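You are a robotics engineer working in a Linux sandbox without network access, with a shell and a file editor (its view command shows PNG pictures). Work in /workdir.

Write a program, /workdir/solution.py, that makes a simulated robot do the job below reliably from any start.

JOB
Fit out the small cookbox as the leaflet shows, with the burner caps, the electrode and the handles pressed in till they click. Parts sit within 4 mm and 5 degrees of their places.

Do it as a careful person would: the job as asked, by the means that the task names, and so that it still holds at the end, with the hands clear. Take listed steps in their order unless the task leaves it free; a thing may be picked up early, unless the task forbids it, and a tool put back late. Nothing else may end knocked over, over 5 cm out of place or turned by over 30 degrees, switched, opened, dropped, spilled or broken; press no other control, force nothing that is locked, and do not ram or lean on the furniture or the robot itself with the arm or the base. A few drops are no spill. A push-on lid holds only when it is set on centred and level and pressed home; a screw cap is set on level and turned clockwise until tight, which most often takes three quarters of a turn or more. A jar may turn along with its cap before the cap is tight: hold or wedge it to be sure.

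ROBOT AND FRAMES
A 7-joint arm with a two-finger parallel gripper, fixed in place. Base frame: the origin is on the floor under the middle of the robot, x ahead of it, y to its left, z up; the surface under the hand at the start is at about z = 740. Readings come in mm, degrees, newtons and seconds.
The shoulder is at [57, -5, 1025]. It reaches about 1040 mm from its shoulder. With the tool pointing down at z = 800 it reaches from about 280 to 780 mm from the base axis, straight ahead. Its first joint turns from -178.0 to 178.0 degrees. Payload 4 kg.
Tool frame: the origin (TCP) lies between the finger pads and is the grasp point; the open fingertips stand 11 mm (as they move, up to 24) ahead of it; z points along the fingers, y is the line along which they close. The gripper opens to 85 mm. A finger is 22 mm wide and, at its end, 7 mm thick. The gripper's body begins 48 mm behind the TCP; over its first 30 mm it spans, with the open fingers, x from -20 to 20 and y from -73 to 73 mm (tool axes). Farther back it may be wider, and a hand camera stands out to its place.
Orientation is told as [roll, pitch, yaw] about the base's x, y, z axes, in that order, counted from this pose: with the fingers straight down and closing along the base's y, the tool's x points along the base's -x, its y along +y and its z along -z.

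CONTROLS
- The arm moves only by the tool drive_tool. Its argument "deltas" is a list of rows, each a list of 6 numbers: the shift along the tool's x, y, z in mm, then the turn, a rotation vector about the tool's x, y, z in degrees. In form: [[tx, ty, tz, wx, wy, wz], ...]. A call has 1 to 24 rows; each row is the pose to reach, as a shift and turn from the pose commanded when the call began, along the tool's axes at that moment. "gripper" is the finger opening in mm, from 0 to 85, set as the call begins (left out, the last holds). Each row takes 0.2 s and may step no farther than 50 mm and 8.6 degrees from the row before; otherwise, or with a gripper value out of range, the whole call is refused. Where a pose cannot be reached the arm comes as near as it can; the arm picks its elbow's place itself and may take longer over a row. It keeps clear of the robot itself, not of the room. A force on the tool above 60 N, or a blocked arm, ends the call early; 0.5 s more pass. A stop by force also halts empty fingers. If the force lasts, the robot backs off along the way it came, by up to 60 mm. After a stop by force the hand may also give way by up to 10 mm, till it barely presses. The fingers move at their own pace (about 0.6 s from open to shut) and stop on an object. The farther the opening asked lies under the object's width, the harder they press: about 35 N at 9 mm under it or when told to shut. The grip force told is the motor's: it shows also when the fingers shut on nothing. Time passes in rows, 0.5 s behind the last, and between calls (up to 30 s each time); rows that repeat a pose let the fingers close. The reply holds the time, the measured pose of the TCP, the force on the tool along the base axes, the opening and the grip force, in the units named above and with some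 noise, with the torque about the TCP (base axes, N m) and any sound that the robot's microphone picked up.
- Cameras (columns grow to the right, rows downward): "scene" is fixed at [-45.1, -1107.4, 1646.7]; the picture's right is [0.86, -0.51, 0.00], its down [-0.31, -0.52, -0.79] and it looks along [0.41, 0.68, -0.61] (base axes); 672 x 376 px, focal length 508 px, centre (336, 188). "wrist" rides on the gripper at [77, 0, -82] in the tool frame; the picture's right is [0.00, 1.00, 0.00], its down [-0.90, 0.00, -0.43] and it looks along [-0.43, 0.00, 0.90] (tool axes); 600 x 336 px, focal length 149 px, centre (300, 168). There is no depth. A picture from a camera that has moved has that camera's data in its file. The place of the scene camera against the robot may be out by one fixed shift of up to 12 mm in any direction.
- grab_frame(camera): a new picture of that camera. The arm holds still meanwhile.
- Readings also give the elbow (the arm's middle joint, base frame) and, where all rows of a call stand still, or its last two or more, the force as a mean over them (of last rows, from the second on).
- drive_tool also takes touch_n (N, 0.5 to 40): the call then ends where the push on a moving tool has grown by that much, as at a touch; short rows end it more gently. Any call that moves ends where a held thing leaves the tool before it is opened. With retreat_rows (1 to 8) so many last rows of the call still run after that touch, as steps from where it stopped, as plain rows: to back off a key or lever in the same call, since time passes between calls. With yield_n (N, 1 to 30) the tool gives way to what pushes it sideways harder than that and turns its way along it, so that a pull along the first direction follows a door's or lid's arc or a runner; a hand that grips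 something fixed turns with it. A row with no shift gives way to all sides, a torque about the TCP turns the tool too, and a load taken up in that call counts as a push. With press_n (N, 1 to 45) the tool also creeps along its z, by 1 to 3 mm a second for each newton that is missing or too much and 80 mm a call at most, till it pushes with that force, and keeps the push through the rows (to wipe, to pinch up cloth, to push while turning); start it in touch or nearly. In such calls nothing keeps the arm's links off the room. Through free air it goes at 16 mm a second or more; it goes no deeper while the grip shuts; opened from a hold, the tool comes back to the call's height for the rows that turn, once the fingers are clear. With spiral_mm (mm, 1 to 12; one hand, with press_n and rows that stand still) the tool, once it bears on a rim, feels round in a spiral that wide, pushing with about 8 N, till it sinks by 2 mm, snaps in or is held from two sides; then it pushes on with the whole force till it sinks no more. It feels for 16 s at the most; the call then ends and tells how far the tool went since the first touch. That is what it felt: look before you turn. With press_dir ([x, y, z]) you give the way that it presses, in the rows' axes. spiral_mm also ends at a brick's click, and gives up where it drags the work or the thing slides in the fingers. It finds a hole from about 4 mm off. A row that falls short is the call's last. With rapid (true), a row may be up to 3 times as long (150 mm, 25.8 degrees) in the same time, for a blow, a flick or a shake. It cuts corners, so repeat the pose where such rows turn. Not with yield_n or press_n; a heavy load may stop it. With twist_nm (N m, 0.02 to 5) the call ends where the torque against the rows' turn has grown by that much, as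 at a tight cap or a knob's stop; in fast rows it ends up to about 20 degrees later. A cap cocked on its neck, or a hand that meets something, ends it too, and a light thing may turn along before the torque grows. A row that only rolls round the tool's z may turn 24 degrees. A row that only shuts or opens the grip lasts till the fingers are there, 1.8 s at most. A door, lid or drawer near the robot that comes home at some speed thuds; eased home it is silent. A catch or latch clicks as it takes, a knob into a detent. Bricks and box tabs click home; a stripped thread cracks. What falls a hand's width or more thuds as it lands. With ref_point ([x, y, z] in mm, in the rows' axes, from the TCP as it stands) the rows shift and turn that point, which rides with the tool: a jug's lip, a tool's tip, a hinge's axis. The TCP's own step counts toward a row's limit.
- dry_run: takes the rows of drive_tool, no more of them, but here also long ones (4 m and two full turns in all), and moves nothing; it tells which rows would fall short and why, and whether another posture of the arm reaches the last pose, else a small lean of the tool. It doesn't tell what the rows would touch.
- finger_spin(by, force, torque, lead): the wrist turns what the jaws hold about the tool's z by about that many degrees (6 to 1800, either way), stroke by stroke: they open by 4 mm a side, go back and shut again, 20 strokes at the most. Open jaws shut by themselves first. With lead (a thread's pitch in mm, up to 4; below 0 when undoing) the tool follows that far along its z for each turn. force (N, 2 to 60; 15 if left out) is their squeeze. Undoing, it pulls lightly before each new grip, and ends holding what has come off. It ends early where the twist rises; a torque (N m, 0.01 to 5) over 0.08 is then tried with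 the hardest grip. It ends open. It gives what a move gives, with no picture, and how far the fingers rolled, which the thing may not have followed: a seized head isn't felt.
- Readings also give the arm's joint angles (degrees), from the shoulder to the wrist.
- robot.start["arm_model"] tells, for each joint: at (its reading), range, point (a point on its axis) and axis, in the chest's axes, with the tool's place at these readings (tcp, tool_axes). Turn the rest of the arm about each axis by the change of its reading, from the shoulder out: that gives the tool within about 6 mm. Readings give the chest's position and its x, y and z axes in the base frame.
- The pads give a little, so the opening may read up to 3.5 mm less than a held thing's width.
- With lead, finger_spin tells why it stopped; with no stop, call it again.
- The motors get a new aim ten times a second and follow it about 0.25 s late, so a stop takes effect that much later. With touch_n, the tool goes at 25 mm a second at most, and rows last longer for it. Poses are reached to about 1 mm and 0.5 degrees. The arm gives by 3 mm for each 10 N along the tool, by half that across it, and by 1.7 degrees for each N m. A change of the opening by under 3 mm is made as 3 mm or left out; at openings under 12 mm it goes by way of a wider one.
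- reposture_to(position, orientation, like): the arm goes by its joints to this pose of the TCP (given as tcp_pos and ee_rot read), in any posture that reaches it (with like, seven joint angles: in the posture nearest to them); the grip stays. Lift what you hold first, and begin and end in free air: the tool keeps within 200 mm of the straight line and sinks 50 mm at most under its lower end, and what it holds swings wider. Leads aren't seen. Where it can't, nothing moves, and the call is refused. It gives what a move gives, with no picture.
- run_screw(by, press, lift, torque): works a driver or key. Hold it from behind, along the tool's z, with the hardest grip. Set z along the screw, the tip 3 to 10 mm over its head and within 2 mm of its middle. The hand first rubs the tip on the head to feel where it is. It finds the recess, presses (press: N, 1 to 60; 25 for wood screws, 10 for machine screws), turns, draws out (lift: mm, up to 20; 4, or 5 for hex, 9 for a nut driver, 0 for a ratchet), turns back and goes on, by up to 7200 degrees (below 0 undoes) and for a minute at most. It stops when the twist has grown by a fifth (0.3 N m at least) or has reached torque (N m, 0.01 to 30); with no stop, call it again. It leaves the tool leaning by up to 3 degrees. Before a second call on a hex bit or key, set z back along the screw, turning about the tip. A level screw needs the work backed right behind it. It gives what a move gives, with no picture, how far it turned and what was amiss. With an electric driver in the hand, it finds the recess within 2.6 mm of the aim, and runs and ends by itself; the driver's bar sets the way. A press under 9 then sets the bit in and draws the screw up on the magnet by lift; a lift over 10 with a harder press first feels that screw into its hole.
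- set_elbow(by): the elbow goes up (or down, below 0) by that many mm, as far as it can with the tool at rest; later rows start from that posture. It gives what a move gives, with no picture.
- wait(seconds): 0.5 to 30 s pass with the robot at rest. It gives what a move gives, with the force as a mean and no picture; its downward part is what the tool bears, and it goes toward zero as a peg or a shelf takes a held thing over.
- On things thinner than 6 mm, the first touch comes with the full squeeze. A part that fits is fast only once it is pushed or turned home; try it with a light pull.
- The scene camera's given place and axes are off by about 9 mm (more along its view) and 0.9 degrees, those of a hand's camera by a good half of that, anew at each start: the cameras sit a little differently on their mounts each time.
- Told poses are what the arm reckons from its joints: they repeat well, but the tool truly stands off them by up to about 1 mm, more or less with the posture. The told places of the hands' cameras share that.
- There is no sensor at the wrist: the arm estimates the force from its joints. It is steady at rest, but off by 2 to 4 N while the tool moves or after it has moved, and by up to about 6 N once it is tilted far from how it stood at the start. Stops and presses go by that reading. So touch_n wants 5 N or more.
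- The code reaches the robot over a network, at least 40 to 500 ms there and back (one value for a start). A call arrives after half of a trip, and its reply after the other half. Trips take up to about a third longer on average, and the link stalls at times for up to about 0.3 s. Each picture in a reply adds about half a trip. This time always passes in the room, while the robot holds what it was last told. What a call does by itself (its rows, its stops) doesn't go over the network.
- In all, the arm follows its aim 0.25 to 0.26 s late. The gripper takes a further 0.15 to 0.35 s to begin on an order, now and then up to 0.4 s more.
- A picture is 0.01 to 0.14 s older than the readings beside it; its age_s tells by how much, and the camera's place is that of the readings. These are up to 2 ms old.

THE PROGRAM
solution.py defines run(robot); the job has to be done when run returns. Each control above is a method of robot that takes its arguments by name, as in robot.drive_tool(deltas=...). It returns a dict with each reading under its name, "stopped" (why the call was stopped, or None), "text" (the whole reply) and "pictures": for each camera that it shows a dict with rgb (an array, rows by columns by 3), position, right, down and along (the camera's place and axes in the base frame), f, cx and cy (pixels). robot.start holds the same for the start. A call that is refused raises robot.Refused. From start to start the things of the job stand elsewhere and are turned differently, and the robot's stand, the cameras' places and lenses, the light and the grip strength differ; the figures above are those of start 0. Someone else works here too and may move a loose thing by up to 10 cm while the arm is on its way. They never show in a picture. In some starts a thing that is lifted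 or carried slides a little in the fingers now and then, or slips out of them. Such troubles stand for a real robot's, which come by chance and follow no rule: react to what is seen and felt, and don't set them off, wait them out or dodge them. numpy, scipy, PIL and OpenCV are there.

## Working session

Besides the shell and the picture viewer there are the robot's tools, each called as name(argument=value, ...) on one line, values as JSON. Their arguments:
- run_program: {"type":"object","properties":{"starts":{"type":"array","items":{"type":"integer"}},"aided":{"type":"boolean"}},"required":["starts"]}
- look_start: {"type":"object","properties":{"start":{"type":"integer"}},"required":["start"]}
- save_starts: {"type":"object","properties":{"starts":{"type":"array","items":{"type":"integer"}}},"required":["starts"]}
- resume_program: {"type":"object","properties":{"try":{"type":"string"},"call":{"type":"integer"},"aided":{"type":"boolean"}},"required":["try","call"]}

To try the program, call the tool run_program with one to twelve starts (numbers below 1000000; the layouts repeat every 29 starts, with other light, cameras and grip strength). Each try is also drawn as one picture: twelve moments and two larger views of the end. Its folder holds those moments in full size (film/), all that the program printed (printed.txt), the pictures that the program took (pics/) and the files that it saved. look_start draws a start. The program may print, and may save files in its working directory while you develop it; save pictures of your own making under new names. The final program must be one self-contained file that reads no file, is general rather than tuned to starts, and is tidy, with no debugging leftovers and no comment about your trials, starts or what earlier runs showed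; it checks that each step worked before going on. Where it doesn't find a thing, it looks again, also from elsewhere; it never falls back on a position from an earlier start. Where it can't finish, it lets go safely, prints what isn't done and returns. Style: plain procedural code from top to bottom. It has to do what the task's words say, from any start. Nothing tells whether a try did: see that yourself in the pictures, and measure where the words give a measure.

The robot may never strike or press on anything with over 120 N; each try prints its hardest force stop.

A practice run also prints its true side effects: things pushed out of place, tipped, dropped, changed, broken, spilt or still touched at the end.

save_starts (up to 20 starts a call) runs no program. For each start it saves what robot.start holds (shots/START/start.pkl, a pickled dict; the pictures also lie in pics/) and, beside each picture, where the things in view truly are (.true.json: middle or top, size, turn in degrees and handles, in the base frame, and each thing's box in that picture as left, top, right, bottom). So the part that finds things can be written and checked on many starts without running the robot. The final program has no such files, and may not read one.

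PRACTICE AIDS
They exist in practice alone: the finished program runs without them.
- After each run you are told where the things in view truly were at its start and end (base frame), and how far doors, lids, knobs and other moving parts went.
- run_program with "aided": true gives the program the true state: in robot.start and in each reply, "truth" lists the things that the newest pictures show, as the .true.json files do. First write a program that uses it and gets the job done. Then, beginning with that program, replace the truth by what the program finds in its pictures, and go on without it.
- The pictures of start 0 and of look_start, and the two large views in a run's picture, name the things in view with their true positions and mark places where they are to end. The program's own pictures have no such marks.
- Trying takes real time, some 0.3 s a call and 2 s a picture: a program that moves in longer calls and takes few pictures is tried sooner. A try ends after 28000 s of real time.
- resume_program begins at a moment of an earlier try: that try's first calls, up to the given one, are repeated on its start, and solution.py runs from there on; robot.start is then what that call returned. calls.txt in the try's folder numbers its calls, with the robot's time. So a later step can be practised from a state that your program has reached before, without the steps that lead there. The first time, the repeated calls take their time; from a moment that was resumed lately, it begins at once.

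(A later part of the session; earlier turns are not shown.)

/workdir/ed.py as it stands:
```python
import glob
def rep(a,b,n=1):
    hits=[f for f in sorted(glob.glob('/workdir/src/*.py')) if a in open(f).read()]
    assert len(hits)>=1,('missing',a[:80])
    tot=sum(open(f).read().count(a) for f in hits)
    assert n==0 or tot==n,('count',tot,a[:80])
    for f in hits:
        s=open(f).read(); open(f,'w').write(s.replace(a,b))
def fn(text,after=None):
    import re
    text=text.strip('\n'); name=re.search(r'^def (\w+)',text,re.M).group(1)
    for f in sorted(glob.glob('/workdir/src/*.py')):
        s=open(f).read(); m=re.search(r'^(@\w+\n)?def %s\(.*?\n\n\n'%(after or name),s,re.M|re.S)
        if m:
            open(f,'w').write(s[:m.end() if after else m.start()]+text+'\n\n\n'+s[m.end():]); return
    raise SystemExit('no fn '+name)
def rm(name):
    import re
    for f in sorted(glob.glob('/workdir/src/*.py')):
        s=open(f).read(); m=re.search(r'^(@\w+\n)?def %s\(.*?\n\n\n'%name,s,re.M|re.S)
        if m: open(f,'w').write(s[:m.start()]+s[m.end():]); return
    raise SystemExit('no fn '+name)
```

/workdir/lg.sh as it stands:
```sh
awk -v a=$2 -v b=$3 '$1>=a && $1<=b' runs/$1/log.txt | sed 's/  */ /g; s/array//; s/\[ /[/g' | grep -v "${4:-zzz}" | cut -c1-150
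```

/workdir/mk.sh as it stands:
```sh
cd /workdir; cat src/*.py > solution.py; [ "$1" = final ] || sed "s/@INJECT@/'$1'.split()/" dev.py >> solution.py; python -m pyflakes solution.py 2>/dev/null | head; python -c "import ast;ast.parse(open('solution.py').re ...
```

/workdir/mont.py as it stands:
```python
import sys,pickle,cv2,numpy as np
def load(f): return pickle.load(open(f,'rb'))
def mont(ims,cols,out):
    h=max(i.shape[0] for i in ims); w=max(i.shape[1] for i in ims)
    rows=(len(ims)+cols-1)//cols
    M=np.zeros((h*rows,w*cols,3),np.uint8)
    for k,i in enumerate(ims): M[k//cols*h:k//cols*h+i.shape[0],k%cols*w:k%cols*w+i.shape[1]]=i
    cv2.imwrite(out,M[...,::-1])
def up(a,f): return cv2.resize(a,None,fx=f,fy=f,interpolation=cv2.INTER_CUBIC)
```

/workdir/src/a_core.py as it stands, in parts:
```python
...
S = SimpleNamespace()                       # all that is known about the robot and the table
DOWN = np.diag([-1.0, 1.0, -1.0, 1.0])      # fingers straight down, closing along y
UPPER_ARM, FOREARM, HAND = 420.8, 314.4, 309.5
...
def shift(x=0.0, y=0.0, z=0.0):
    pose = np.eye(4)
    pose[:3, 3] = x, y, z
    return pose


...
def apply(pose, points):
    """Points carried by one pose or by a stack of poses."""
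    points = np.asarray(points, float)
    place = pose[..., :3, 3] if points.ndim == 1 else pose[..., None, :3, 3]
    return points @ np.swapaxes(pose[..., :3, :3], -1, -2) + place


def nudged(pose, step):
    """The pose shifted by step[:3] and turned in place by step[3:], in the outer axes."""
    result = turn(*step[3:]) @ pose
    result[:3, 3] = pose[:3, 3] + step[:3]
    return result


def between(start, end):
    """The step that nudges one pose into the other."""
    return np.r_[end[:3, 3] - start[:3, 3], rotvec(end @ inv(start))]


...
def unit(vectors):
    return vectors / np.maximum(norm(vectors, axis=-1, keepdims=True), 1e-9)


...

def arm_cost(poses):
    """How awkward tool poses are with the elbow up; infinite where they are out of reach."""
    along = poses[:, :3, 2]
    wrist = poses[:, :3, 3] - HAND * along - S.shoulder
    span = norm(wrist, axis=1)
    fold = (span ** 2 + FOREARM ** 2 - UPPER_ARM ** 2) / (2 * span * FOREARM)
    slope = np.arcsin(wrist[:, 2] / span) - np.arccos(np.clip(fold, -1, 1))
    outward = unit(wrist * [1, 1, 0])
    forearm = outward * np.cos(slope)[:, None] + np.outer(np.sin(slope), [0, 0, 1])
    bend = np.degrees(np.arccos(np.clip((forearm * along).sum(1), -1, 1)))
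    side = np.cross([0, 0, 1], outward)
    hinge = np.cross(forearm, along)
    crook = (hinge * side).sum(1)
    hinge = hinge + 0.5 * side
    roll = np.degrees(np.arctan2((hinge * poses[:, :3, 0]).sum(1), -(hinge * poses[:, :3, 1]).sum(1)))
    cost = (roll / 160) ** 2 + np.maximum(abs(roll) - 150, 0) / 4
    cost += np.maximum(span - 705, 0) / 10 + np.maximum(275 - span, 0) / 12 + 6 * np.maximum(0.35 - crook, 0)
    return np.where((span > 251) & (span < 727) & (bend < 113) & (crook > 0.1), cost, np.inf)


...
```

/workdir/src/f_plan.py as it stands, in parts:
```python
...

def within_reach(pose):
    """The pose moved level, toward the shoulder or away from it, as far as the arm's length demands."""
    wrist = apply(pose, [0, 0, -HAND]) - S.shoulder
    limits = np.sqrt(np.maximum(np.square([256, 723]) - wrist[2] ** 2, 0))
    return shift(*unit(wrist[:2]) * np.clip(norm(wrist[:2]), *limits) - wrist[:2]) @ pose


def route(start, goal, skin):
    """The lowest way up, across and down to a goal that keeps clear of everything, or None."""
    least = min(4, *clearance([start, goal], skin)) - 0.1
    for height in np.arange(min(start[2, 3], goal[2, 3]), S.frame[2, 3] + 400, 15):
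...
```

```bash
cd /workdir && for s in 30 48 56; do grep -n -B6 -A4 "out of reach" runs/018_start$s/log.txt | sed 's/  */ /g; s/array//; s/\[ /[/g' | cut -c1-330 | head -24; echo; done; cat off.py | head -60; cat t13.py pl.sh
```

```text
193- 885 c478 p167 reach_for (([-0.8, 0. , -0. ]), 's0.61', 'TRUE[-0. 0.9 -0.8] y1.2 t90') 
194- 889 c481 p168 look_in_hand [0.1 -0. 0.3 0. -0.1 0. ] s0.43 TRUE[0.1 -0.6 -0.7] y-0.9 t89 
195- 891 c482 p168 pick (True, 33.9) 
196- 900 c486 p169 look_in_hand [0.6 0. -0.2 0. 0.7 0. ] s0.53 TRUE[-1. 0.3 -1.4] y-7.9 t89 
197- 906 c489 p169 feel (True, 'left 0.7', ([-49.9, 260.7, 45.5])) 
198- 909 c491 p169 lay True 
199: 909 c492 p169 ! out of reach, approached as far as the arm can: row 1 (row 1: joint 6 at its end (1 is at the shoulder); short by 14.0 mm and 1.0 degrees) F [2.0, -1.0, -2.3] gap 0.0 ([252.9, 489.9, 872.4], [-0.3, 43.9, 105.0], [83.0, 72.4, 19.5, 28.7, 5.5, 117.5, -144.5])
200: 912 c493 p169 ! out of reach, approached as far as the arm can: row 1 (row 1: joint 6 at its end (1 is at the shoulder); short by 4.0 mm and 0.0 degrees) F [2.1, -0.8, -1.6] gap 0.0 ([253.1, 489.7, 882.0], [-0.6, 43.4, 104.7], [85.5, 72.0, 31.2, 29.6, -3.4, 117.5, -140.7])
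201- 921 c499 p172 study handle [-51.2 261.9 45. ] yaw110 tilt90 s1.64 TRUE[-0.1 0.1 -0.7] y41.1 t90 views 3 
202- 921 c499 p172 >> lay handle cost 11.2 lean 45,45 grip [-29. 0. 31.7] to [-48. 264. 17.] yaw-90 tilt0
203- 927 c502 p173 reach_for (([0.1, -0.2, -0. ]), 's0.81', 'TRUE[-0.1 0.1 -0.7] y41.1 t90') 
204- 932 c505 p174 look_in_hand [-0.2 -0. 0.5 -0. -0. -0. ] s0.86 TRUE[0.7 0.2 -0.4] y24.8 t90 

212- 880 c560 p183 reach_for (([0.2, 0.5, -0. ]), 's0.74', 'TRUE[0.4 0.3 -0.2] y-0.2 t90') 
213- 884 c563 p184 look_in_hand [0.2 -0.1 0.2 0. 0. -0. ] s0.59 TRUE[-0.2 0.1 -0.3] y-0.3 t89 
214- 886 c564 p184 pick (True, 34.1) 
215- 895 c568 p185 look_in_hand [0.4 -0.1 0.5 -0. 0.2 -0. ] s0.75 TRUE[-0.7 0.3 -0.5] y-6.9 t90 
216- 900 c571 p185 feel (True, 'left -0.0', ([-123.6, -303.9, 44.8])) 
217- 904 c573 p185 lay True 
218: 904 c574 p185 ! out of reach, approached as far as the arm can: row 1 (row 1: joint 6 at its end (1 is at the shoulder); short by 13.0 mm and 1.0 degrees) F [1.5, -1.1, -0.5] gap 0.0 ([552.3, 88.7, 864.5], [-0.1, -44.6, 164.5], [-1.3, 71.7, -15.1, 33.2, -3.1, 117.2, -24.9])
219: 906 c575 p185 ! out of reach, approached as far as the arm can: row 1 (row 1: joint 6 at its end (1 is at the shoulder); short by 7.0 mm and 1.0 degrees) F [0.6, -1.0, 0.7] gap 0.0 ([552.1, 88.0, 872.3], [-0.2, -44.1, 164.6], [-1.4, 70.7, -15.1, 33.6, -3.1, 117.3, -25.0])
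220- 915 c581 p188 study handle [-123.7 -303.4 45. ] yaw-162 tilt90 s1.78 TRUE[0.3 -0.1 -0.1] y11.4 t90 views 3 
221- 915 c581 p188 >> seat handle cost 7.9 lean 58,32 grip [-4.5 -0. 33.2] to [-0.2 -155.2 83.2] yaw0 tilt0
222- 925 c585 p189 reach_for (([0. , 0.3, -0. ]), 's0.78', 'TRUE[0.3 -0.1 -0.1] y11.4 t90') 
223- 931 c588 p190 look_in_hand [-0.5 -0. -0.4 -0. 0.3 -0. ] s0.94 TRUE[-1.1 0.2 0.2] y41.4 t90 

189- 881 c508 p169 update_things +handle [-30.6 247.1 9.5] yaw59 tilt90 s1.73 TRUE[-0.8 1.9 0.8] y-0.0 t90; -handle 
190- 881 c508 p169 study handle [-30.7 247.1 10.1] yaw59 tilt90 s1.67 TRUE[-0.7 1.9 0.2] y0.0 t90 views 3 
191- 881 c508 p169 >> lay handle cost 30.0 lean 32,58 grip [-10. 17.7 0. ] to [-56. -260. 45.] yaw-136 tilt90
192- 892 c512 p170 reach_for (([0.1, 0.1, -0. ]), 's0.74', 'TRUE[-0.7 1.9 0.2] y0.0 t90') 
193- 896 c515 p171 look_in_hand [0.1 -0. 0.2 -0. -0.2 -0. ] s0.61 TRUE[-0.1 1.8 0.3] y-2.0 t89 
194- 898 c516 p171 pick (True, 34.0) 
195: 898 c517 p171 ! out of reach, approached as far as the arm can: row 5 (row 5: joint 6 at its end (1 is at the shoulder); short by 11.0 mm and 1.0 degrees) F [-0.5, -3.2, -1.3] gap 34.0 ([472.4, 367.8, 898.9], [0.0, -31.0, -120.9], [46.4, 68.7, 5.0, 23.6, 3.9, 117.7, 16.7])
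196- 909 c521 p172 look_in_hand [-0.7 -0. 0.2 -0. -0.6 -0. ] s0.72 TRUE[0.8 0.3 1.3] y-18.2 t89 
197- 914 c524 p172 feel (True, 'left -0.4', ([-55.8, -259.3, 44.4])) 
198- 918 c526 p172 lay True 
199- 929 c532 p175 study handle [-55.4 -259.8 45. ] yaw106 tilt90 s1.81 TRUE[0.5 0.7 0.3] y13.3 t90 views 3 
--
211- 974 c557 p184 reach_for (([0.1, 0. , -0. ]), 's0.82', 'TRUE[0.8 0.6 0.2] y-7.3 t90') 
212- 979 c560 p185 look_in_hand [-0.2 -0.1 -0.2 0. 0. -0. ] s0.62 TRUE[0.7 0.9 0.2] y0.7 t89 
213- 980 c561 p185 pick (True, 34.0) 
214- 991 c565 p186 look_in_hand [0.1 -0. 0.2 -0. -0. 0. ] s0.74 TRUE[1.4 -0.2 0.7] y-1.3 t90 
215- 996 c568 p186 feel (True, 'left -0.2', ([-55.8, -365.9, 44.7])) 
216-1000 c570 p186 lay True 
217:1000 c571 p186 ! out of reach, approached as far as the arm can: row 1 (row 1: joint 6 at its end (1 is at the shoulder); short by 15.0 mm and 0.0 degrees) F [0.9, -0.5, -2.2] gap 0.0 ([475.1, -234.5, 861.5], [0.1, -44.5, 149.6], [-28.7, 69.1, 3.8, 37.9, -3.0, 117.5, 1.0])
218:1002 c572 p186 ! out of reach, approached as far as the arm can: row 1 (row 1: joint 6 at its end (1 is at the shoulder); short by 6.0 mm and 1.0 degrees) F [-0.3, 0.7, -0.8] gap 0.0 ([477.0, -236.0, 870.2], [0.2, -43.5, 149.6], [-28.7, 68.0, 3.9, 38.2, -2.9, 117.4, 0.9])
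219:1003 c573 p186 ! out of reach, approached as far as the arm can: row 1 (row 1: joint 6 at its end (1 is at the shoulder); short by 6.0 mm and 1.0 degrees) F [0.2, -0.9, -0.6] gap 0.0 ([478.1, -236.4, 879.1], [-0.4, -42.5, 149.9], [-28.9, 66.7, 3.7, 38.9, -3.0, 117.1, 1.1])
220-1004 c573 p186 travel ('FAILED', '[-96.5 -343.4 143.9] yaw-29 tilt155', '[-39.4 -376.4 139.4] yaw-30 tilt137') 
221-1013 c579 p189 study handle [-55.2 -366.2 45. ] yaw13 tilt90 s1.86 TRUE[0.7 0.1 0.3] y-43.5 t90 views 3 
222-1013 c579 p189 >> seat handle cost 7.6 lean 58,33 grip [10.5 -3.7 32.8] to [0. 154.9 83.2] yaw-180 tilt0

import glob,pickle,time,sys
from mont import load,mont,up
for f_ in sorted(glob.glob('/workdir/src/*.py')): exec(compile(open(f_).read(),f_,'exec'))
np.set_printoptions(suppress=True,precision=2,linewidth=200)
S.shoulder=np.array([60,0,1025.]); S.mount=np.eye(4); S.table=740.
def views_of(D):
    V=[]
    for p in D:
        S.tool=p['tool']; S.gap=p['gap']; v=make_view(p); v.raw=p['rgb']; v.tag=p.get('tag'); mask_hand(v,10); V.append(v)
    return V
def over(v,things,f=2,gain=1.3,crop=None,hand=True):
    a=np.clip(up(v.raw,f)*gain,0,255).astype(np.uint8)
    for t in things:
        i=shown_edges(t,v,[o for o in things if o is not t],False)
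        if len(i):
            for x,y in ((project(v,apply(t.pose,t.shape.points[i]))+.5)*f).astype(int): a[y,x]=(0,255,0)
    if hand: a[cv2.morphologyEx(cv2.resize(v.clear,None,fx=f,fy=f),cv2.MORPH_GRADIENT,np.ones((2,2)))>0]=(255,0,255)
    if crop is not None:
        c=((project(v,crop[0])+.5)*f).astype(int); w,h=crop[1:]; x=int(np.clip(c[0]-w//2,0,a.shape[1]-w)); y=int(np.clip(c[1]-h//2,0,a.shape[0]-h)); a=a[y:y+h,x:x+w]
    return a
RUNS={int(f.split('start')[1].split('/')[0]):f for f in sorted(glob.glob('/workdir/runs/01[12]_start*/views.pkl'))}
RUNS=dict(sorted(RUNS.items()))
BOX=[b for _,b in load('/workdir/boxes.pkl')]
KN={'short burner':'burner','burner cap':'cap','crossover tube':'tube','spark electrode':'electrode','short heat tent':'tent','small grate':'grate','carry handle':'handle','small cookbox':'box'}
def truths(D):
    T={}
    for p in D:
        for t in p['truth']:
            if t['name'] in KN and not any(k[0]==t['name'] and norm(np.subtract(k[1],t['centre']))<4 for k in T): T[t['name'],tuple(t['centre'])]=dict(t,kind=KN[t['name']])
    return list(T.values())
def ready(s):
    D=load(RUNS[s]); S.mount,S.table_colour,B,S.camera=load('/workdir/cal.pkl')[s]; V=views_of(D)
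    for v in V: mask_hand(v)
    S.box=make_thing('box',B); S.things=[S.box]; S.table=B[2,3]
    return V,truths(D)
def as_old(v,frame):
    L=inv(frame)@v.told@S.mount
    return dict(rgb=v.raw,position=L[:3,3],right=L[:3,0],down=L[:3,1],along=L[:3,2],f=v.focal,cx=300,cy=168)
def tpose(t):
    return shift(*t['centre'])@turn(z=t['yaw']+{'tube':0}.get(t['kind'],90))
def rview(run,n):
    p=load(f'/workdir/runs/{run}/p{n:03d}.pkl'); f=sorted(glob.glob(f'/workdir/runs/{run}/pics/*_wrist.png'),key=lambda f:int(f.split('/')[-1].split('_')[0]))[n]
    p['rgb']=cv2.imread(f)[...,::-1].copy(); S.tool=p['tool']; S.gap=p['gap']; v=make_view(p); v.raw=p['rgb']; v.truth=p['truth']; mask_hand(v); return v
def restore(run,n):
    p=load(f'/workdir/runs/{run}/p{n:03d}.pkl'); st=p['state']
    for k in('mount','table_colour','camera','frame','in_hand','failed'): setattr(S,k,st[k])
    S.box=make_thing('box',st['box']); S.things=[]; S.mistaken=[]; S.random=np.random.default_rng(0)
    for k,po,se,sc in st['things']: t=make_thing(k,po); t.seat=se; t.score=sc; S.things.append(t)
    S.aim=S.tool=p['tool']; S.gap=S.held_gap=p['gap']; S.held=st['held'] and make_thing(st['held'],S.tool@S.in_hand)
    try: z=np.load(f'/workdir/runs/{run}/table.npz'); S.top,S.tall=z['top'],z['tall']; S.inland=2*cv2.distanceTransform(S.top,cv2.DIST_L2,5)
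    except OSError: pass
    S.reply={'joint angles':[0]*7}
def tposes(v): return [dict(t,kind=KN[t['name']]) for t in v.truth if t['name'] in KN]
def over(v,things,f=2,gain=1.3,crop=None,hand=False):
    a=np.clip(255*(np.clip(up(v.raw,f)/255,0,1))**(1/gain),0,255).astype(np.uint8)
    for t in things:
        i=shown_edges(t,v,[o for o in things if o is not t],False)
        if len(i):
            P=t.shape.points[i]; A=t.shape.along[i]*0.3
            for p,q in zip(*[((project(v,apply(t.pose,P+s*A))+.5)*f-.5).round().astype(int) for s in(1,-1)]): cv2.line(a,tuple(map(int,p)),tuple(map(int,q)),(0,255,0))
from off import *
I=[]
for a in sys.argv[1:]:
    run,n,kind=a.split(':'); restore(run,int(n)); S.failed=[]
    t0=time.time(); p=next_move(kind); print(a,p and (p.purpose,p.part.kind,round(p.cost,1),between(inv(S.frame)@p.part.pose,inv(S.frame)@p.goal).round()),'%.0fs'%(time.time()-t0))
    part=loose(kind)[0]; map_heights(part); T=part.pose@grips(kind).tools
    print(' reach',np.isfinite(arm_cost(T)).sum(),'of',len(T),'takes',np.isfinite(takes(part)[0]).sum(),'clear',clearance(shift(z=2)@part.pose,part.shape.skin,25))
    map_heights(); H=S.heights[0].reshape(840,-1); I.append(cv2.applyColorMap(np.uint8(np.sqrt(H.clip(0,300)/300)*255),cv2.COLORMAP_JET)[::-1,::-1,::-1][:760:2,::2])
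mont(I,2,'v/a.png')
export OMP_NUM_THREADS=1 OPENBLAS_NUM_THREADS=1; python t6.py 0 1 2 3 4 5 6 7 8 9 10 11 > /tmp/a.txt 2>&1 & python t6.py 13 14 15 17 19 20 22 23 24 25 26 27 > /tmp/b.txt 2>&1; wait; cat /tmp/a.txt /tmp/b.txt
```

```bash
cd /workdir && cp -r src old/src_ctx7a && cat > /tmp/e1.py <<'EOF'
import sys; sys.path.insert(0,'/workdir')
from ed import *
rep('''def arm_cost(poses):
    """How awkward tool poses are with the elbow up; infinite where they are out of reach."""
''','''def posture(poses):
    """For tool poses, with the elbow up: the wrist's distance, its bend, how much of that is downward, and its roll."""
''')
rep('''    cost = (roll / 160) ** 2 + np.maximum(abs(roll) - 150, 0) / 4
''','''    return span, bend, crook, roll


def arm_cost(poses):
    """How awkward tool poses are; infinite where they are out of reach."""
    span, bend, crook, roll = posture(poses)
    cost = (roll / 160) ** 2 + np.maximum(abs(roll) - 150, 0) / 4 + np.maximum(bend - 103, 0) / 4
''')
fn('''
def within_reach(pose):
    """The pose leaned outward as far as the wrist demands, and moved level as far as the arm's length demands."""
    axis = np.cross(unit((pose[:3, 3] - S.shoulder) * [1, 1, 0]), [0, 0, 1])
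    leaned = np.array([nudged(pose, np.r_[0, 0, 0, axis * lean]) for lean in (0, 1, 2, 3, 5, 7, 10, 14, 20)])
    pose = leaned[(posture(leaned)[1] < 114).argmax()]
    wrist = apply(pose, [0, 0, -HAND]) - S.shoulder
    limits = np.sqrt(np.maximum(np.square([256, 723]) - wrist[2] ** 2, 0))
    return shift(*unit(wrist[:2]) * np.clip(norm(wrist[:2]), *limits) - wrist[:2]) @ pose
''')
EOF
python /tmp/e1.py && cat > /tmp/q.py <<'EOF'
import sys; sys.path.insert(0,'/workdir')
from off import *
for p,r in (([252.9, 489.9, 872.4], [-0.3, 43.9, 105.0]),([552.3, 88.7, 864.5], [-0.1, -44.6, 164.5]),([472.4, 367.8, 898.9], [0.0, -31.0, -120.9]),([475.1, -234.5, 861.5], [0.1, -44.5, 149.6])):
    T=shift(*p); T[:3,:3]=Rotation.from_euler('xyz',r,degrees=True).as_matrix(); T=T@DOWN
    for dz in (-60,-30,0,30,60,120):
        Q=shift(z=dz)@T; t=time.time(); W=within_reach(Q); t=time.time()-t
        print(dz,np.array(posture(Q[None]))[:,0],between(Q,W),np.array(posture(W[None]))[:2,0],'%.4f'%t)
EOF
python /tmp/q.py
```

```text
-60 [ 709.96  112.86    0.87 -155.39] [ 0.  0.  0. -0.  0. -0.] [709.96 112.86] 0.0007
-30 [ 711.03  115.49    0.85 -154.74] [ 0.    0.    0.    0.93 -0.37 -0.  ] [707.36 113.65] 0.0004
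0 [ 713.36  118.55    0.82 -153.97] [ 0.    0.    0.    2.79 -1.1  -0.  ] [702.64 113.22] 0.0004
30 [ 716.95  122.09    0.79 -153.05] [ 0.    0.    0.    4.65 -1.83 -0.  ] [699.57 113.34] 0.0004
60 [ 721.76  126.25    0.74 -151.91] [ 0.    0.    0.    6.51 -2.56 -0.  ] [698.15 113.95] 0.0003
120 [ 734.97  140.41    0.56 -147.31] [ 0.    0.    0.   13.03 -5.13 -0.  ] [689.74 111.83] 0.0003
-60 [702.21 112.53   0.9  -16.48] [0. 0. 0. 0. 0. 0.] [702.21 112.53] 0.0004
-30 [702.85 115.1    0.88 -16.91] [ 0.    0.    0.    0.18 -0.98  0.  ] [699.16 113.35] 0.0003
0 [704.76 118.05   0.86 -17.4 ] [ 0.    0.    0.    0.53 -2.95 -0.  ] [694.04 113.  ] 0.0004
30 [707.94 121.4    0.83 -17.99] [ 0.    0.    0.    0.89 -4.92  0.  ] [690.65 113.19] 0.0003
60 [712.37 125.22   0.79 -18.69] [ 0.    0.    0.    1.24 -6.89  0.  ] [688.97 113.85] 0.0003
120 [724.88 134.95   0.67 -20.64] [  0.     0.     0.     2.48 -13.78  -0.  ] [680.45 111.99] 0.0003
-60 [710.75 109.35   0.94  13.23] [ 0. -0.  0. -0.  0. -0.] [710.75 109.35] 0.0004
-30 [714.71 113.18   0.91  13.57] [ 0. -0.  0. -0.  0. -0.] [714.71 113.18] 0.0004
0 [719.91 117.65   0.88  13.97] [ 0.   -0.    0.    1.33 -1.49  0.  ] [711.78 113.01] 0.0003
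30 [726.31 123.16   0.83  14.49] [ 0.    0.    0.    3.33 -3.73 -0.  ] [706.38 111.36] 0.0003
60 [733.87 131.69   0.74  15.36] [ 0.    0.    0.    4.66 -5.22  0.  ] [706.68 112.36] 0.0004
120 [752.38 139.95   0.63  16.32] [  0.     0.     0.     9.32 -10.45   0.  ] [699.86 109.82] 0.0004
-60 [693.68 111.77   0.93  -0.59] [ 0.  0.  0. -0.  0.  0.] [693.68 111.77] 0.0003
-30 [694.21 114.39   0.91  -0.6 ] [ 0.    0.    0.   -0.49 -0.87  0.  ] [690.49 112.7 ] 0.0003
0 [696.03 117.37   0.89  -0.62] [ 0.    0.    0.   -1.48 -2.61  0.  ] [685.24 112.48] 0.0003
30 [699.14 120.72   0.86  -0.63] [ 0.    0.    0.   -2.46 -4.35  0.  ] [681.79 112.78] 0.0003
60 [703.52 124.48   0.82  -0.65] [ 0.    0.    0.   -3.44 -6.09  0.  ] [680.15 113.55] 0.0004
120 [715.96 133.6    0.72  -0.71] [  0.     0.     0.    -6.89 -12.19   0.  ] [671.97 111.97] 0.0003
```

```bash
cd /workdir && bash mk.sh ""
```

```text
1866 solution.py
```

run_program(starts=[36,54,57,42,56,58,60,64,66,67,68,69], aided=true)

```text
start 36: the program ran to its end; ended at 779 s after 495 calls; force stops 0; side effects: none; picture: runs/019_start36/film.png
truly, at the start (base frame, mm): short burner middle [426.0, 271.0, 756.0], turned -169.0 degrees; small grate middle [511.0, -299.0, 745.0], turned 0.0 degrees; short burner middle [471.0, 490.0, 752.0], turned 31.0 degrees; small grate middle [729.0, -274.0, 745.0], turned -32.0 degrees; short heat tent middle [592.0, 370.0, 752.0], turned 1.0 degrees; short heat tent middle [690.0, 411.0, 752.0], turned -6.0 degrees; short heat tent middle [787.0, 372.0, 752.0], turned 15.0 degrees; crossover tube middle [413.0, -58.0, 747.0], turned 92.0 degrees; burner cap middle [646.0, 257.0, 749.0], turned -28.0 degrees; burner cap middle [472.0, -170.0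, 749.0], turned -104.0 degrees; carry handle middle [515.0, 176.0, 757.0], turned -156.0 degrees; carry handle middle [446.0, -40.0, 763.0], turned 0.0 degrees; spark electrode middle [401.0, 381.0, 760.0], turned -72.0 degrees; small cookbox middle [669.0, 41.0, 786.0], turned -90.0 degrees
truly, at the end (base frame, mm): short burner middle [666.0, 113.0, 778.0], turned -90.0 degrees; small grate middle [669.0, -26.0, 827.0], turned 90.0 degrees; small grate middle [670.0, 109.0, 827.0], turned -90.0 degrees; short heat tent middle [669.0, -31.0, 806.0], turned -90.0 degrees; short heat tent middle [669.0, 41.0, 806.0], turned -90.0 degrees; short heat tent middle [669.0, 113.0, 806.0], turned -90.0 degrees; crossover tube middle [689.0, 40.0, 778.0], turned -90.0 degrees; carry handle middle [669.0, -114.0, 823.0], turned -90.0 degrees; carry handle middle [669.0, 196.0, 823.0], turned 90.0 degrees; small cookbox middle [669.0, 41.0, 786.0], turned -90.0 degrees
The cookbox is fitted out.

start 54: the program ran to its end; ended at 859 s after 464 calls; force stops 0; side effects: none; picture: runs/019_start54/film.png
truly, at the start (base frame, mm): short burner middle [385.0, 549.0, 751.0], turned 25.0 degrees; small grate middle [451.0, -225.0, 745.0], turned 1.0 degrees; short burner middle [353.0, 332.0, 750.0], turned 176.0 degrees; small grate middle [668.0, -231.0, 745.0], turned 180.0 degrees; short heat tent middle [542.0, 441.0, 752.0], turned 2.0 degrees; short heat tent middle [622.0, 441.0, 752.0], turned 0.0 degrees; short heat tent middle [764.0, 383.0, 752.0], turned -86.0 degrees; crossover tube middle [468.0, 161.0, 747.0], turned 73.0 degrees; burner cap middle [454.0, 310.0, 749.0], turned -101.0 degrees; burner cap middle [406.0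, 280.0, 749.0], turned -6.0 degrees; carry handle middle [396.0, 169.0, 763.0], turned 0.0 degrees; carry handle middle [396.0, 10.0, 763.0], turned 0.0 degrees; spark electrode middle [433.0, 432.0, 764.0], turned -49.0 degrees; small cookbox middle [619.0, 91.0, 786.0], turned -90.0 degrees
truly, at the end (base frame, mm): short burner middle [617.0, 19.0, 778.0], turned -90.0 degrees; small grate middle [620.0, 23.0, 827.0], turned 90.0 degrees; small grate middle [619.0, 159.0, 827.0], turned -90.0 degrees; short heat tent middle [620.0, 19.0, 806.0], turned -90.0 degrees; short heat tent middle [620.0, 91.0, 806.0], turned -90.0 degrees; short heat tent middle [619.0, 163.0, 806.0], turned -90.0 degrees; crossover tube middle [639.0, 91.0, 778.0], turned 90.0 degrees; carry handle middle [619.0, -64.0, 823.0], turned -90.0 degrees; carry handle middle [619.0, 246.0, 823.0], turned -90.0 degrees; small cookbox middle [619.0, 91.0, 786.0], turned -90.0 degrees
The cookbox is fitted out.

start 57: the program ran to its end; ended at 683 s after 443 calls; force stops 0; side effects: none; picture: runs/019_start57/film.png
truly, at the start (base frame, mm): short burner middle [349.0, 319.0, 759.0], turned 180.0 degrees; small grate middle [431.0, -427.0, 745.0], turned 2.0 degrees; short burner middle [403.0, 319.0, 759.0], turned 180.0 degrees; small grate middle [680.0, -343.0, 745.0], turned 92.0 degrees; short heat tent middle [474.0, 299.0, 752.0], turned -2.0 degrees; short heat tent middle [548.0, 291.0, 752.0], turned 0.0 degrees; short heat tent middle [777.0, 245.0, 752.0], turned -75.0 degrees; crossover tube middle [297.0, 29.0, 747.0], turned 93.0 degrees; burner cap middle [421.0, 155.0, 749.0], turned 54.0 degrees; burner cap middle [484.0, -218.0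, 749.0], turned -41.0 degrees; carry handle middle [346.0, 69.0, 763.0], turned 0.0 degrees; carry handle middle [407.0, 21.0, 757.0], turned 11.0 degrees; spark electrode middle [600.0, 350.0, 760.0], turned 4.0 degrees; small cookbox middle [569.0, -9.0, 786.0], turned -90.0 degrees; cookbox leaflet middle [829.0, -38.0, 873.0], turned -86.0 degrees
truly, at the end (base frame, mm): small grate middle [569.0, 58.0, 827.0], turned 90.0 degrees; small grate middle [569.0, -76.0, 827.0], turned 90.0 degrees; short heat tent middle [568.0, -8.0, 806.0], turned -90.0 degrees; short heat tent middle [568.0, 63.0, 806.0], turned -90.0 degrees; short heat tent middle [570.0, -81.0, 806.0], turned -90.0 degrees; crossover tube middle [588.0, -9.0, 778.0], turned 90.0 degrees; carry handle middle [569.0, 146.0, 823.0], turned -90.0 degrees; carry handle middle [569.0, -164.0, 823.0], turned -90.0 degrees; small cookbox middle [569.0, -9.0, 786.0], turned -90.0 degrees
The cookbox is fitted out.

start 42: the program ran to its end; ended at 877 s after 528 calls; force stops 0; side effects: none; picture: runs/019_start42/film.png
truly, at the start (base frame, mm): short burner middle [472.0, -92.0, 759.0], turned 135.0 degrees; small grate middle [55.0, -581.0, 745.0], turned -45.0 degrees; short burner middle [510.0, -130.0, 759.0], turned 135.0 degrees; small grate middle [222.0, -775.0, 745.0], turned 111.0 degrees; short heat tent middle [560.0, -183.0, 752.0], turned -55.0 degrees; short heat tent middle [662.0, -252.0, 752.0], turned -45.0 degrees; short heat tent middle [737.0, -320.0, 752.0], turned -28.0 degrees; crossover tube middle [367.0, -305.0, 747.0], turned -127.0 degrees; burner cap middle [294.0, -319.0, 749.0], turned -140.0 degrees; burner cap middle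 [7.0, -493.0, 749.0], turned 115.0 degrees; carry handle middle [293.0, -267.0, 763.0], turned -45.0 degrees; carry handle middle [216.0, -440.0, 750.0], turned 83.0 degrees; spark electrode middle [155.0, -479.0, 760.0], turned 26.0 degrees; small cookbox middle [396.0, -479.0, 786.0], turned -135.0 degrees
truly, at the end (base frame, mm): short burner middle [343.0, -528.0, 778.0], turned -135.0 degrees; small grate middle [444.0, -432.0, 827.0], turned 45.0 degrees; short burner middle [445.0, -427.0, 778.0], turned -135.0 degrees; small grate middle [348.0, -528.0, 827.0], turned -135.0 degrees; short heat tent middle [396.0, -479.0, 806.0], turned -135.0 degrees; short heat tent middle [447.0, -429.0, 806.0], turned -135.0 degrees; short heat tent middle [345.0, -531.0, 806.0], turned -135.0 degrees; crossover tube middle [411.0, -493.0, 778.0], turned -135.0 degrees; carry handle middle [287.0, -589.0, 823.0], turned 45.0 degrees; carry handle middle [506.0, -369.0, 823.0], turned -135.0 degrees; small cookbox middle [396.0, -479.0, 786.0], turned -135.0 degrees
The cookbox is fitted out.

start 56: the program ran to its end; ended at 893 s after 519 calls; force stops 0; side effects: none; picture: runs/019_start56/film.png
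truly, at the start (base frame, mm): short burner middle [267.0, 542.0, 750.0], turned 180.0 degrees; small grate middle [348.0, -174.0, 745.0], turned -2.0 degrees; short burner middle [353.0, 469.0, 759.0], turned 180.0 degrees; small grate middle [604.0, -226.0, 745.0], turned 94.0 degrees; short heat tent middle [419.0, 474.0, 752.0], turned -9.0 degrees; short heat tent middle [520.0, 515.0, 752.0], turned -10.0 degrees; short heat tent middle [637.0, 505.0, 752.0], turned 7.0 degrees; crossover tube middle [372.0, 203.0, 747.0], turned 78.0 degrees; burner cap middle [341.0, 103.0, 749.0], turned -137.0 degrees; burner cap middle [378.0, 26.0, 749.0], turned 123.0 degrees; carry handle middle [296.0, 219.0, 763.0], turned 0.0 degrees; carry handle middle [312.0, -30.0, 757.0], turned 97.0 degrees; spark electrode middle [366.0, 327.0, 760.0], turned -112.0 degrees; small cookbox middle [519.0, 141.0, 786.0], turned -90.0 degrees; cookbox leaflet middle [751.0, 105.0, 873.0], turned -91.0 degrees
truly, at the end (base frame, mm): small grate middle [520.0, 209.0, 827.0], turned 90.0 degrees; small grate middle [520.0, 73.0, 827.0], turned 90.0 degrees; short heat tent middle [519.0, 69.0, 806.0], turned -90.0 degrees; short heat tent middle [519.0, 141.0, 806.0], turned 90.0 degrees; short heat tent middle [519.0, 213.0, 806.0], turned 90.0 degrees; crossover tube middle [540.0, 141.0, 778.0], turned 90.0 degrees; carry handle middle [519.0, -14.0, 823.0], turned -90.0 degrees; carry handle middle [519.0, 296.0, 823.0], turned 90.0 degrees; small cookbox middle [519.0, 141.0, 786.0], turned -90.0 degrees; cookbox leaflet middle [751.0, 105.0, 873.0], turned -91.0 degrees
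The cookbox is fitted out.

start 58: the program ran to its end; ended at 845 s after 471 calls; force stops 0; side effects: none; picture: runs/019_start58/film.png
truly, at the start (base frame, mm): short burner middle [389.0, 365.0, 754.0], turned -166.0 degrees; small grate middle [436.0, -461.0, 745.0], turned -22.0 degrees; short burner middle [453.0, 269.0, 759.0], turned 180.0 degrees; small grate middle [678.0, -434.0, 745.0], turned -8.0 degrees; short heat tent middle [528.0, 258.0, 752.0], turned -166.0 degrees; short heat tent middle [649.0, 278.0, 752.0], turned 12.0 degrees; short heat tent middle [797.0, 265.0, 752.0], turned 23.0 degrees; crossover tube middle [453.0, -10.0, 747.0], turned -69.0 degrees; burner cap middle [437.0, 119.0, 749.0], turned 82.0 degrees; burner cap middle [410.0, 169.0, 749.0], turned 131.0 degrees; carry handle middle [396.0, 19.0, 763.0], turned 0.0 degrees; carry handle middle [457.0, -274.0, 757.0], turned -69.0 degrees; spark electrode middle [476.0, 72.0, 760.0], turned -43.0 degrees
truly, at the end (base frame, mm): short burner middle [616.0, -131.0, 778.0], turned -90.0 degrees; small grate middle [620.0, 9.0, 827.0], turned 90.0 degrees; short burner middle [616.0, 13.0, 778.0], turned -90.0 degrees; small grate middle [619.0, -126.0, 827.0], turned 90.0 degrees; short heat tent middle [619.0, -58.0, 806.0], turned 90.0 degrees; short heat tent middle [619.0, 13.0, 806.0], turned -90.0 degrees; short heat tent middle [620.0, -130.0, 806.0], turned 90.0 degrees; crossover tube middle [639.0, -58.0, 778.0], turned 90.0 degrees; carry handle middle [619.0, 96.0, 823.0], turned -90.0 degrees; carry handle middle [619.0, -214.0, 823.0], turned -90.0 degrees; small cookbox middle [619.0, -59.0, 786.0], turned -90.0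 degrees
The cookbox is fitted out.

start 60: the program ran to its end; ended at 840 s after 470 calls; force stops 0; side effects: none; picture: runs/019_start60/film.png
truly, at the start (base frame, mm): short burner middle [299.0, 469.0, 759.0], turned 180.0 degrees; small grate middle [325.0, -176.0, 745.0], turned 2.0 degrees; short burner middle [353.0, 469.0, 759.0], turned 180.0 degrees; small grate middle [643.0, -278.0, 745.0], turned -147.0 degrees; short heat tent middle [420.0, 448.0, 752.0], turned -2.0 degrees; short heat tent middle [491.0, 432.0, 752.0], turned 2.0 degrees; short heat tent middle [648.0, 433.0, 752.0], turned -166.0 degrees; crossover tube middle [368.0, 260.0, 747.0], turned -69.0 degrees; burner cap middle [356.0, 158.0, 749.0], turned -123.0 degrees; burner cap middle [323.0, 344.0, 749.0], turned -157.0 degrees; carry handle middle [254.0, 0.0, 757.0], turned -171.0 degrees; carry handle middle [255.0, 133.0, 757.0], turned 177.0 degrees; spark electrode middle [249.0, 411.0, 760.0], turned -22.0 degrees; small cookbox middle [519.0, 141.0, 786.0], turned -90.0 degrees
truly, at the end (base frame, mm): small grate middle [520.0, 209.0, 827.0], turned 90.0 degrees; small grate middle [520.0, 74.0, 827.0], turned -90.0 degrees; short heat tent middle [519.0, 70.0, 806.0], turned -90.0 degrees; short heat tent middle [520.0, 142.0, 806.0], turned -90.0 degrees; short heat tent middle [519.0, 214.0, 806.0], turned 90.0 degrees; crossover tube middle [539.0, 141.0, 778.0], turned -90.0 degrees; carry handle middle [519.0, 296.0, 823.0], turned -90.0 degrees; carry handle middle [519.0, -14.0, 823.0], turned 90.0 degrees; small cookbox middle [519.0, 141.0, 786.0], turned -90.0 degrees; cookbox leaflet middle [767.0, 87.0, 873.0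], turned -86.0 degrees
The cookbox is fitted out.

start 64: the program ran to its end; ended at 875 s after 468 calls; force stops 0; side effects: none; picture: runs/019_start64/film.png
truly, at the start (base frame, mm): short burner middle [399.0, 269.0, 759.0], turned 180.0 degrees; small grate middle [456.0, -415.0, 745.0], turned 4.0 degrees; short burner middle [453.0, 269.0, 759.0], turned 180.0 degrees; small grate middle [682.0, -328.0, 745.0], turned -94.0 degrees; short heat tent middle [540.0, 278.0, 752.0], turned -5.0 degrees; short heat tent middle [774.0, 194.0, 752.0], turned -179.0 degrees; short heat tent middle [658.0, 249.0, 752.0], turned -160.0 degrees; crossover tube middle [482.0, 55.0, 747.0], turned -84.0 degrees; burner cap middle [483.0, -79.0, 749.0], turned 165.0 degrees; burner cap middle [437.0, 27.0, 749.0], turned -20.0 degrees; carry handle middle [396.0, 19.0, 763.0], turned 0.0 degrees; carry handle middle [489.0, -271.0, 757.0], turned 94.0 degrees
truly, at the end (base frame, mm): small grate middle [618.0, -125.0, 827.0], turned 90.0 degrees; small grate middle [619.0, 9.0, 827.0], turned -90.0 degrees; short heat tent middle [619.0, 14.0, 806.0], turned -90.0 degrees; short heat tent middle [619.0, -131.0, 806.0], turned 90.0 degrees; short heat tent middle [619.0, -58.0, 806.0], turned 90.0 degrees; crossover tube middle [640.0, -59.0, 778.0], turned 90.0 degrees; carry handle middle [619.0, -214.0, 823.0], turned -90.0 degrees; carry handle middle [619.0, 96.0, 823.0], turned 90.0 degrees; small cookbox middle [619.0, -59.0, 786.0], turned -90.0 degrees
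The cookbox is fitted out.

start 66: the program ran to its end; ended at 736 s after 473 calls; force stops 0; side effects: none; picture: runs/019_start66/film.png
truly, at the start (base frame, mm): short burner middle [363.0, 270.0, 750.0], turned 0.0 degrees; small grate middle [485.0, -465.0, 745.0], turned 38.0 degrees; short burner middle [453.0, 219.0, 759.0], turned 180.0 degrees; small grate middle [719.0, -449.0, 745.0], turned -175.0 degrees; short heat tent middle [517.0, 198.0, 752.0], turned 4.0 degrees; short heat tent middle [742.0, 174.0, 752.0], turned 8.0 degrees; short heat tent middle [605.0, 206.0, 752.0], turned 1.0 degrees; crossover tube middle [479.0, -97.0, 747.0], turned 80.0 degrees; burner cap middle [467.0, -2.0, 749.0], turned 75.0 degrees; burner cap middle [443.0, 60.0, 749.0], turned -123.0 degrees; carry handle middle [396.0, -31.0, 763.0], turned 0.0 degrees; carry handle middle [396.0, -190.0, 763.0], turned 0.0 degrees; spark electrode middle [352.0, 70.0, 760.0], turned -95.0 degrees
truly, at the end (base frame, mm): short burner middle [616.0, -37.0, 778.0], turned -90.0 degrees; small grate middle [620.0, -42.0, 827.0], turned 90.0 degrees; short burner middle [616.0, -181.0, 778.0], turned -90.0 degrees; small grate middle [619.0, -177.0, 827.0], turned -90.0 degrees; short heat tent middle [619.0, -181.0, 806.0], turned -90.0 degrees; short heat tent middle [619.0, -109.0, 806.0], turned -90.0 degrees; short heat tent middle [619.0, -37.0, 806.0], turned -90.0 degrees; crossover tube middle [639.0, -109.0, 778.0], turned 90.0 degrees; carry handle middle [619.0, -264.0, 823.0], turned 90.0 degrees; carry handle middle [619.0, 46.0, 823.0], turned 90.0 degrees; small cookbox middle [619.0, -109.0, 786.0], turned -90.0 degrees
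The cookbox is fitted out.

start 67: the program ran to its end; ended at 714 s after 461 calls; force stops 0; side effects: none; picture: runs/019_start67/film.png
truly, at the start (base frame, mm): short burner middle [399.0, 369.0, 759.0], turned 180.0 degrees; small grate middle [464.0, -263.0, 745.0], turned 175.0 degrees; short burner middle [453.0, 369.0, 759.0], turned 180.0 degrees; small grate middle [687.0, -315.0, 745.0], turned 150.0 degrees; short heat tent middle [532.0, 394.0, 752.0], turned 0.0 degrees; short heat tent middle [611.0, 366.0, 752.0], turned 0.0 degrees; short heat tent middle [754.0, 338.0, 752.0], turned -75.0 degrees; crossover tube middle [582.0, 233.0, 747.0], turned 3.0 degrees; burner cap middle [454.0, -109.0, 749.0], turned 105.0 degrees; burner cap middle [437.0, 228.0, 749.0], turned 121.0 degrees; carry handle middle [396.0, 119.0, 763.0], turned 0.0 degrees; carry handle middle [396.0, -40.0, 763.0], turned 0.0 degrees; spark electrode middle [449.0, 187.0, 760.0], turned 130.0 degrees; small cookbox middle [619.0, 41.0, 786.0], turned -90.0 degrees
truly, at the end (base frame, mm): short burner middle [616.0, 113.0, 778.0], turned -90.0 degrees; small grate middle [620.0, -26.0, 827.0], turned -90.0 degrees; short burner middle [616.0, -31.0, 778.0], turned -90.0 degrees; small grate middle [619.0, 109.0, 827.0], turned 90.0 degrees; short heat tent middle [620.0, -31.0, 806.0], turned -90.0 degrees; short heat tent middle [620.0, 41.0, 806.0], turned -90.0 degrees; short heat tent middle [619.0, 113.0, 806.0], turned -90.0 degrees; crossover tube middle [639.0, 42.0, 778.0], turned 90.0 degrees; carry handle middle [619.0, 196.0, 823.0], turned -90.0 degrees; carry handle middle [619.0, -114.0, 823.0], turned 90.0 degrees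; small cookbox middle [619.0, 41.0, 786.0], turned -90.0 degrees
The cookbox is fitted out.

start 68: the program ran to its end; ended at 750 s after 463 calls; force stops 0; side effects: none; picture: runs/019_start68/film.png
truly, at the start (base frame, mm): short burner middle [349.0, 319.0, 759.0], turned 180.0 degrees; small grate middle [407.0, -373.0, 745.0], turned 170.0 degrees; short burner middle [403.0, 319.0, 759.0], turned 180.0 degrees; small grate middle [637.0, -327.0, 745.0], turned -3.0 degrees; short heat tent middle [490.0, 338.0, 752.0], turned -1.0 degrees; short heat tent middle [588.0, 305.0, 752.0], turned 3.0 degrees; short heat tent middle [690.0, 298.0, 752.0], turned -18.0 degrees; crossover tube middle [308.0, -62.0, 747.0], turned -83.0 degrees; burner cap middle [431.0, 34.0, 749.0], turned -2.0 degrees; burner cap middle [433.0, -232.0, 749.0], turned -131.0 degrees; carry handle middle [302.0, 239.0, 757.0], turned -1.0 degrees; carry handle middle [392.0, -38.0, 760.0], turned 132.0 degrees; spark electrode middle [422.0, 161.0, 760.0], turned -10.0 degrees; small cookbox middle [569.0, -9.0, 786.0], turned -90.0 degrees
truly, at the end (base frame, mm): small grate middle [569.0, 59.0, 827.0], turned -90.0 degrees; small grate middle [569.0, -76.0, 827.0], turned 90.0 degrees; short heat tent middle [569.0, 63.0, 806.0], turned -90.0 degrees; short heat tent middle [569.0, -81.0, 806.0], turned -90.0 degrees; short heat tent middle [569.0, -9.0, 806.0], turned -90.0 degrees; crossover tube middle [589.0, -9.0, 778.0], turned -90.0 degrees; carry handle middle [569.0, 146.0, 823.0], turned -90.0 degrees; carry handle middle [569.0, -164.0, 823.0], turned 90.0 degrees; small cookbox middle [569.0, -9.0, 786.0], turned -90.0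 degrees
The cookbox is fitted out.

start 69: the program ran to its end; ended at 875 s after 409 calls; force stops 0; side effects: none; picture: runs/019_start69/film.png
truly, at the start (base frame, mm): short burner middle [449.0, 269.0, 759.0], turned 180.0 degrees; small grate middle [480.0, -384.0, 745.0], turned -3.0 degrees; short burner middle [503.0, 269.0, 759.0], turned 180.0 degrees; small grate middle [718.0, -396.0, 745.0], turned -25.0 degrees; short heat tent middle [587.0, 314.0, 752.0], turned 0.0 degrees; short heat tent middle [671.0, 298.0, 752.0], turned 4.0 degrees; short heat tent middle [799.0, 359.0, 752.0], turned 135.0 degrees; crossover tube middle [511.0, 91.0, 747.0], turned -76.0 degrees; burner cap middle [713.0, 152.0, 749.0], turned 23.0 degrees; burner cap middle [505.0, -249.0, 749.0], turned 136.0 degrees; carry handle middle [518.0, -7.0, 750.0], turned 7.0 degrees; carry handle middle [408.0, -184.0, 757.0], turned 7.0 degrees; spark electrode middle [415.0, -1.0, 760.0], turned 73.0 degrees; small cookbox middle [669.0, -59.0, 786.0], turned -90.0 degrees
truly, at the end (base frame, mm): short burner middle [667.0, 13.0, 778.0], turned -90.0 degrees; small grate middle [480.0, -384.0, 745.0], turned -3.0 degrees; short burner middle [666.0, -131.0, 778.0], turned -90.0 degrees; small grate middle [718.0, -396.0, 745.0], turned -25.0 degrees; short heat tent middle [587.0, 314.0, 752.0], turned 0.0 degrees; short heat tent middle [671.0, 298.0, 752.0], turned 4.0 degrees; short heat tent middle [799.0, 359.0, 752.0], turned 135.0 degrees; crossover tube middle [690.0, -58.0, 778.0], turned -90.0 degrees; burner cap middle [738.0, -131.0, 788.0], turned -47.0 degrees; burner cap middle [738.0, 13.0, 788.0], turned -125.0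 degrees; carry handle middle [518.0, -7.0, 750.0], turned 7.0 degrees; carry handle middle [408.0, -184.0, 757.0], turned 7.0 degrees; spark electrode middle [415.0, -1.0, 760.0], turned 73.0 degrees; small cookbox middle [669.0, -59.0, 786.0], turned -90.0 degrees
Not fitted: 1 x electrode, 3 x tent, 2 x grate, 2 x handle
```

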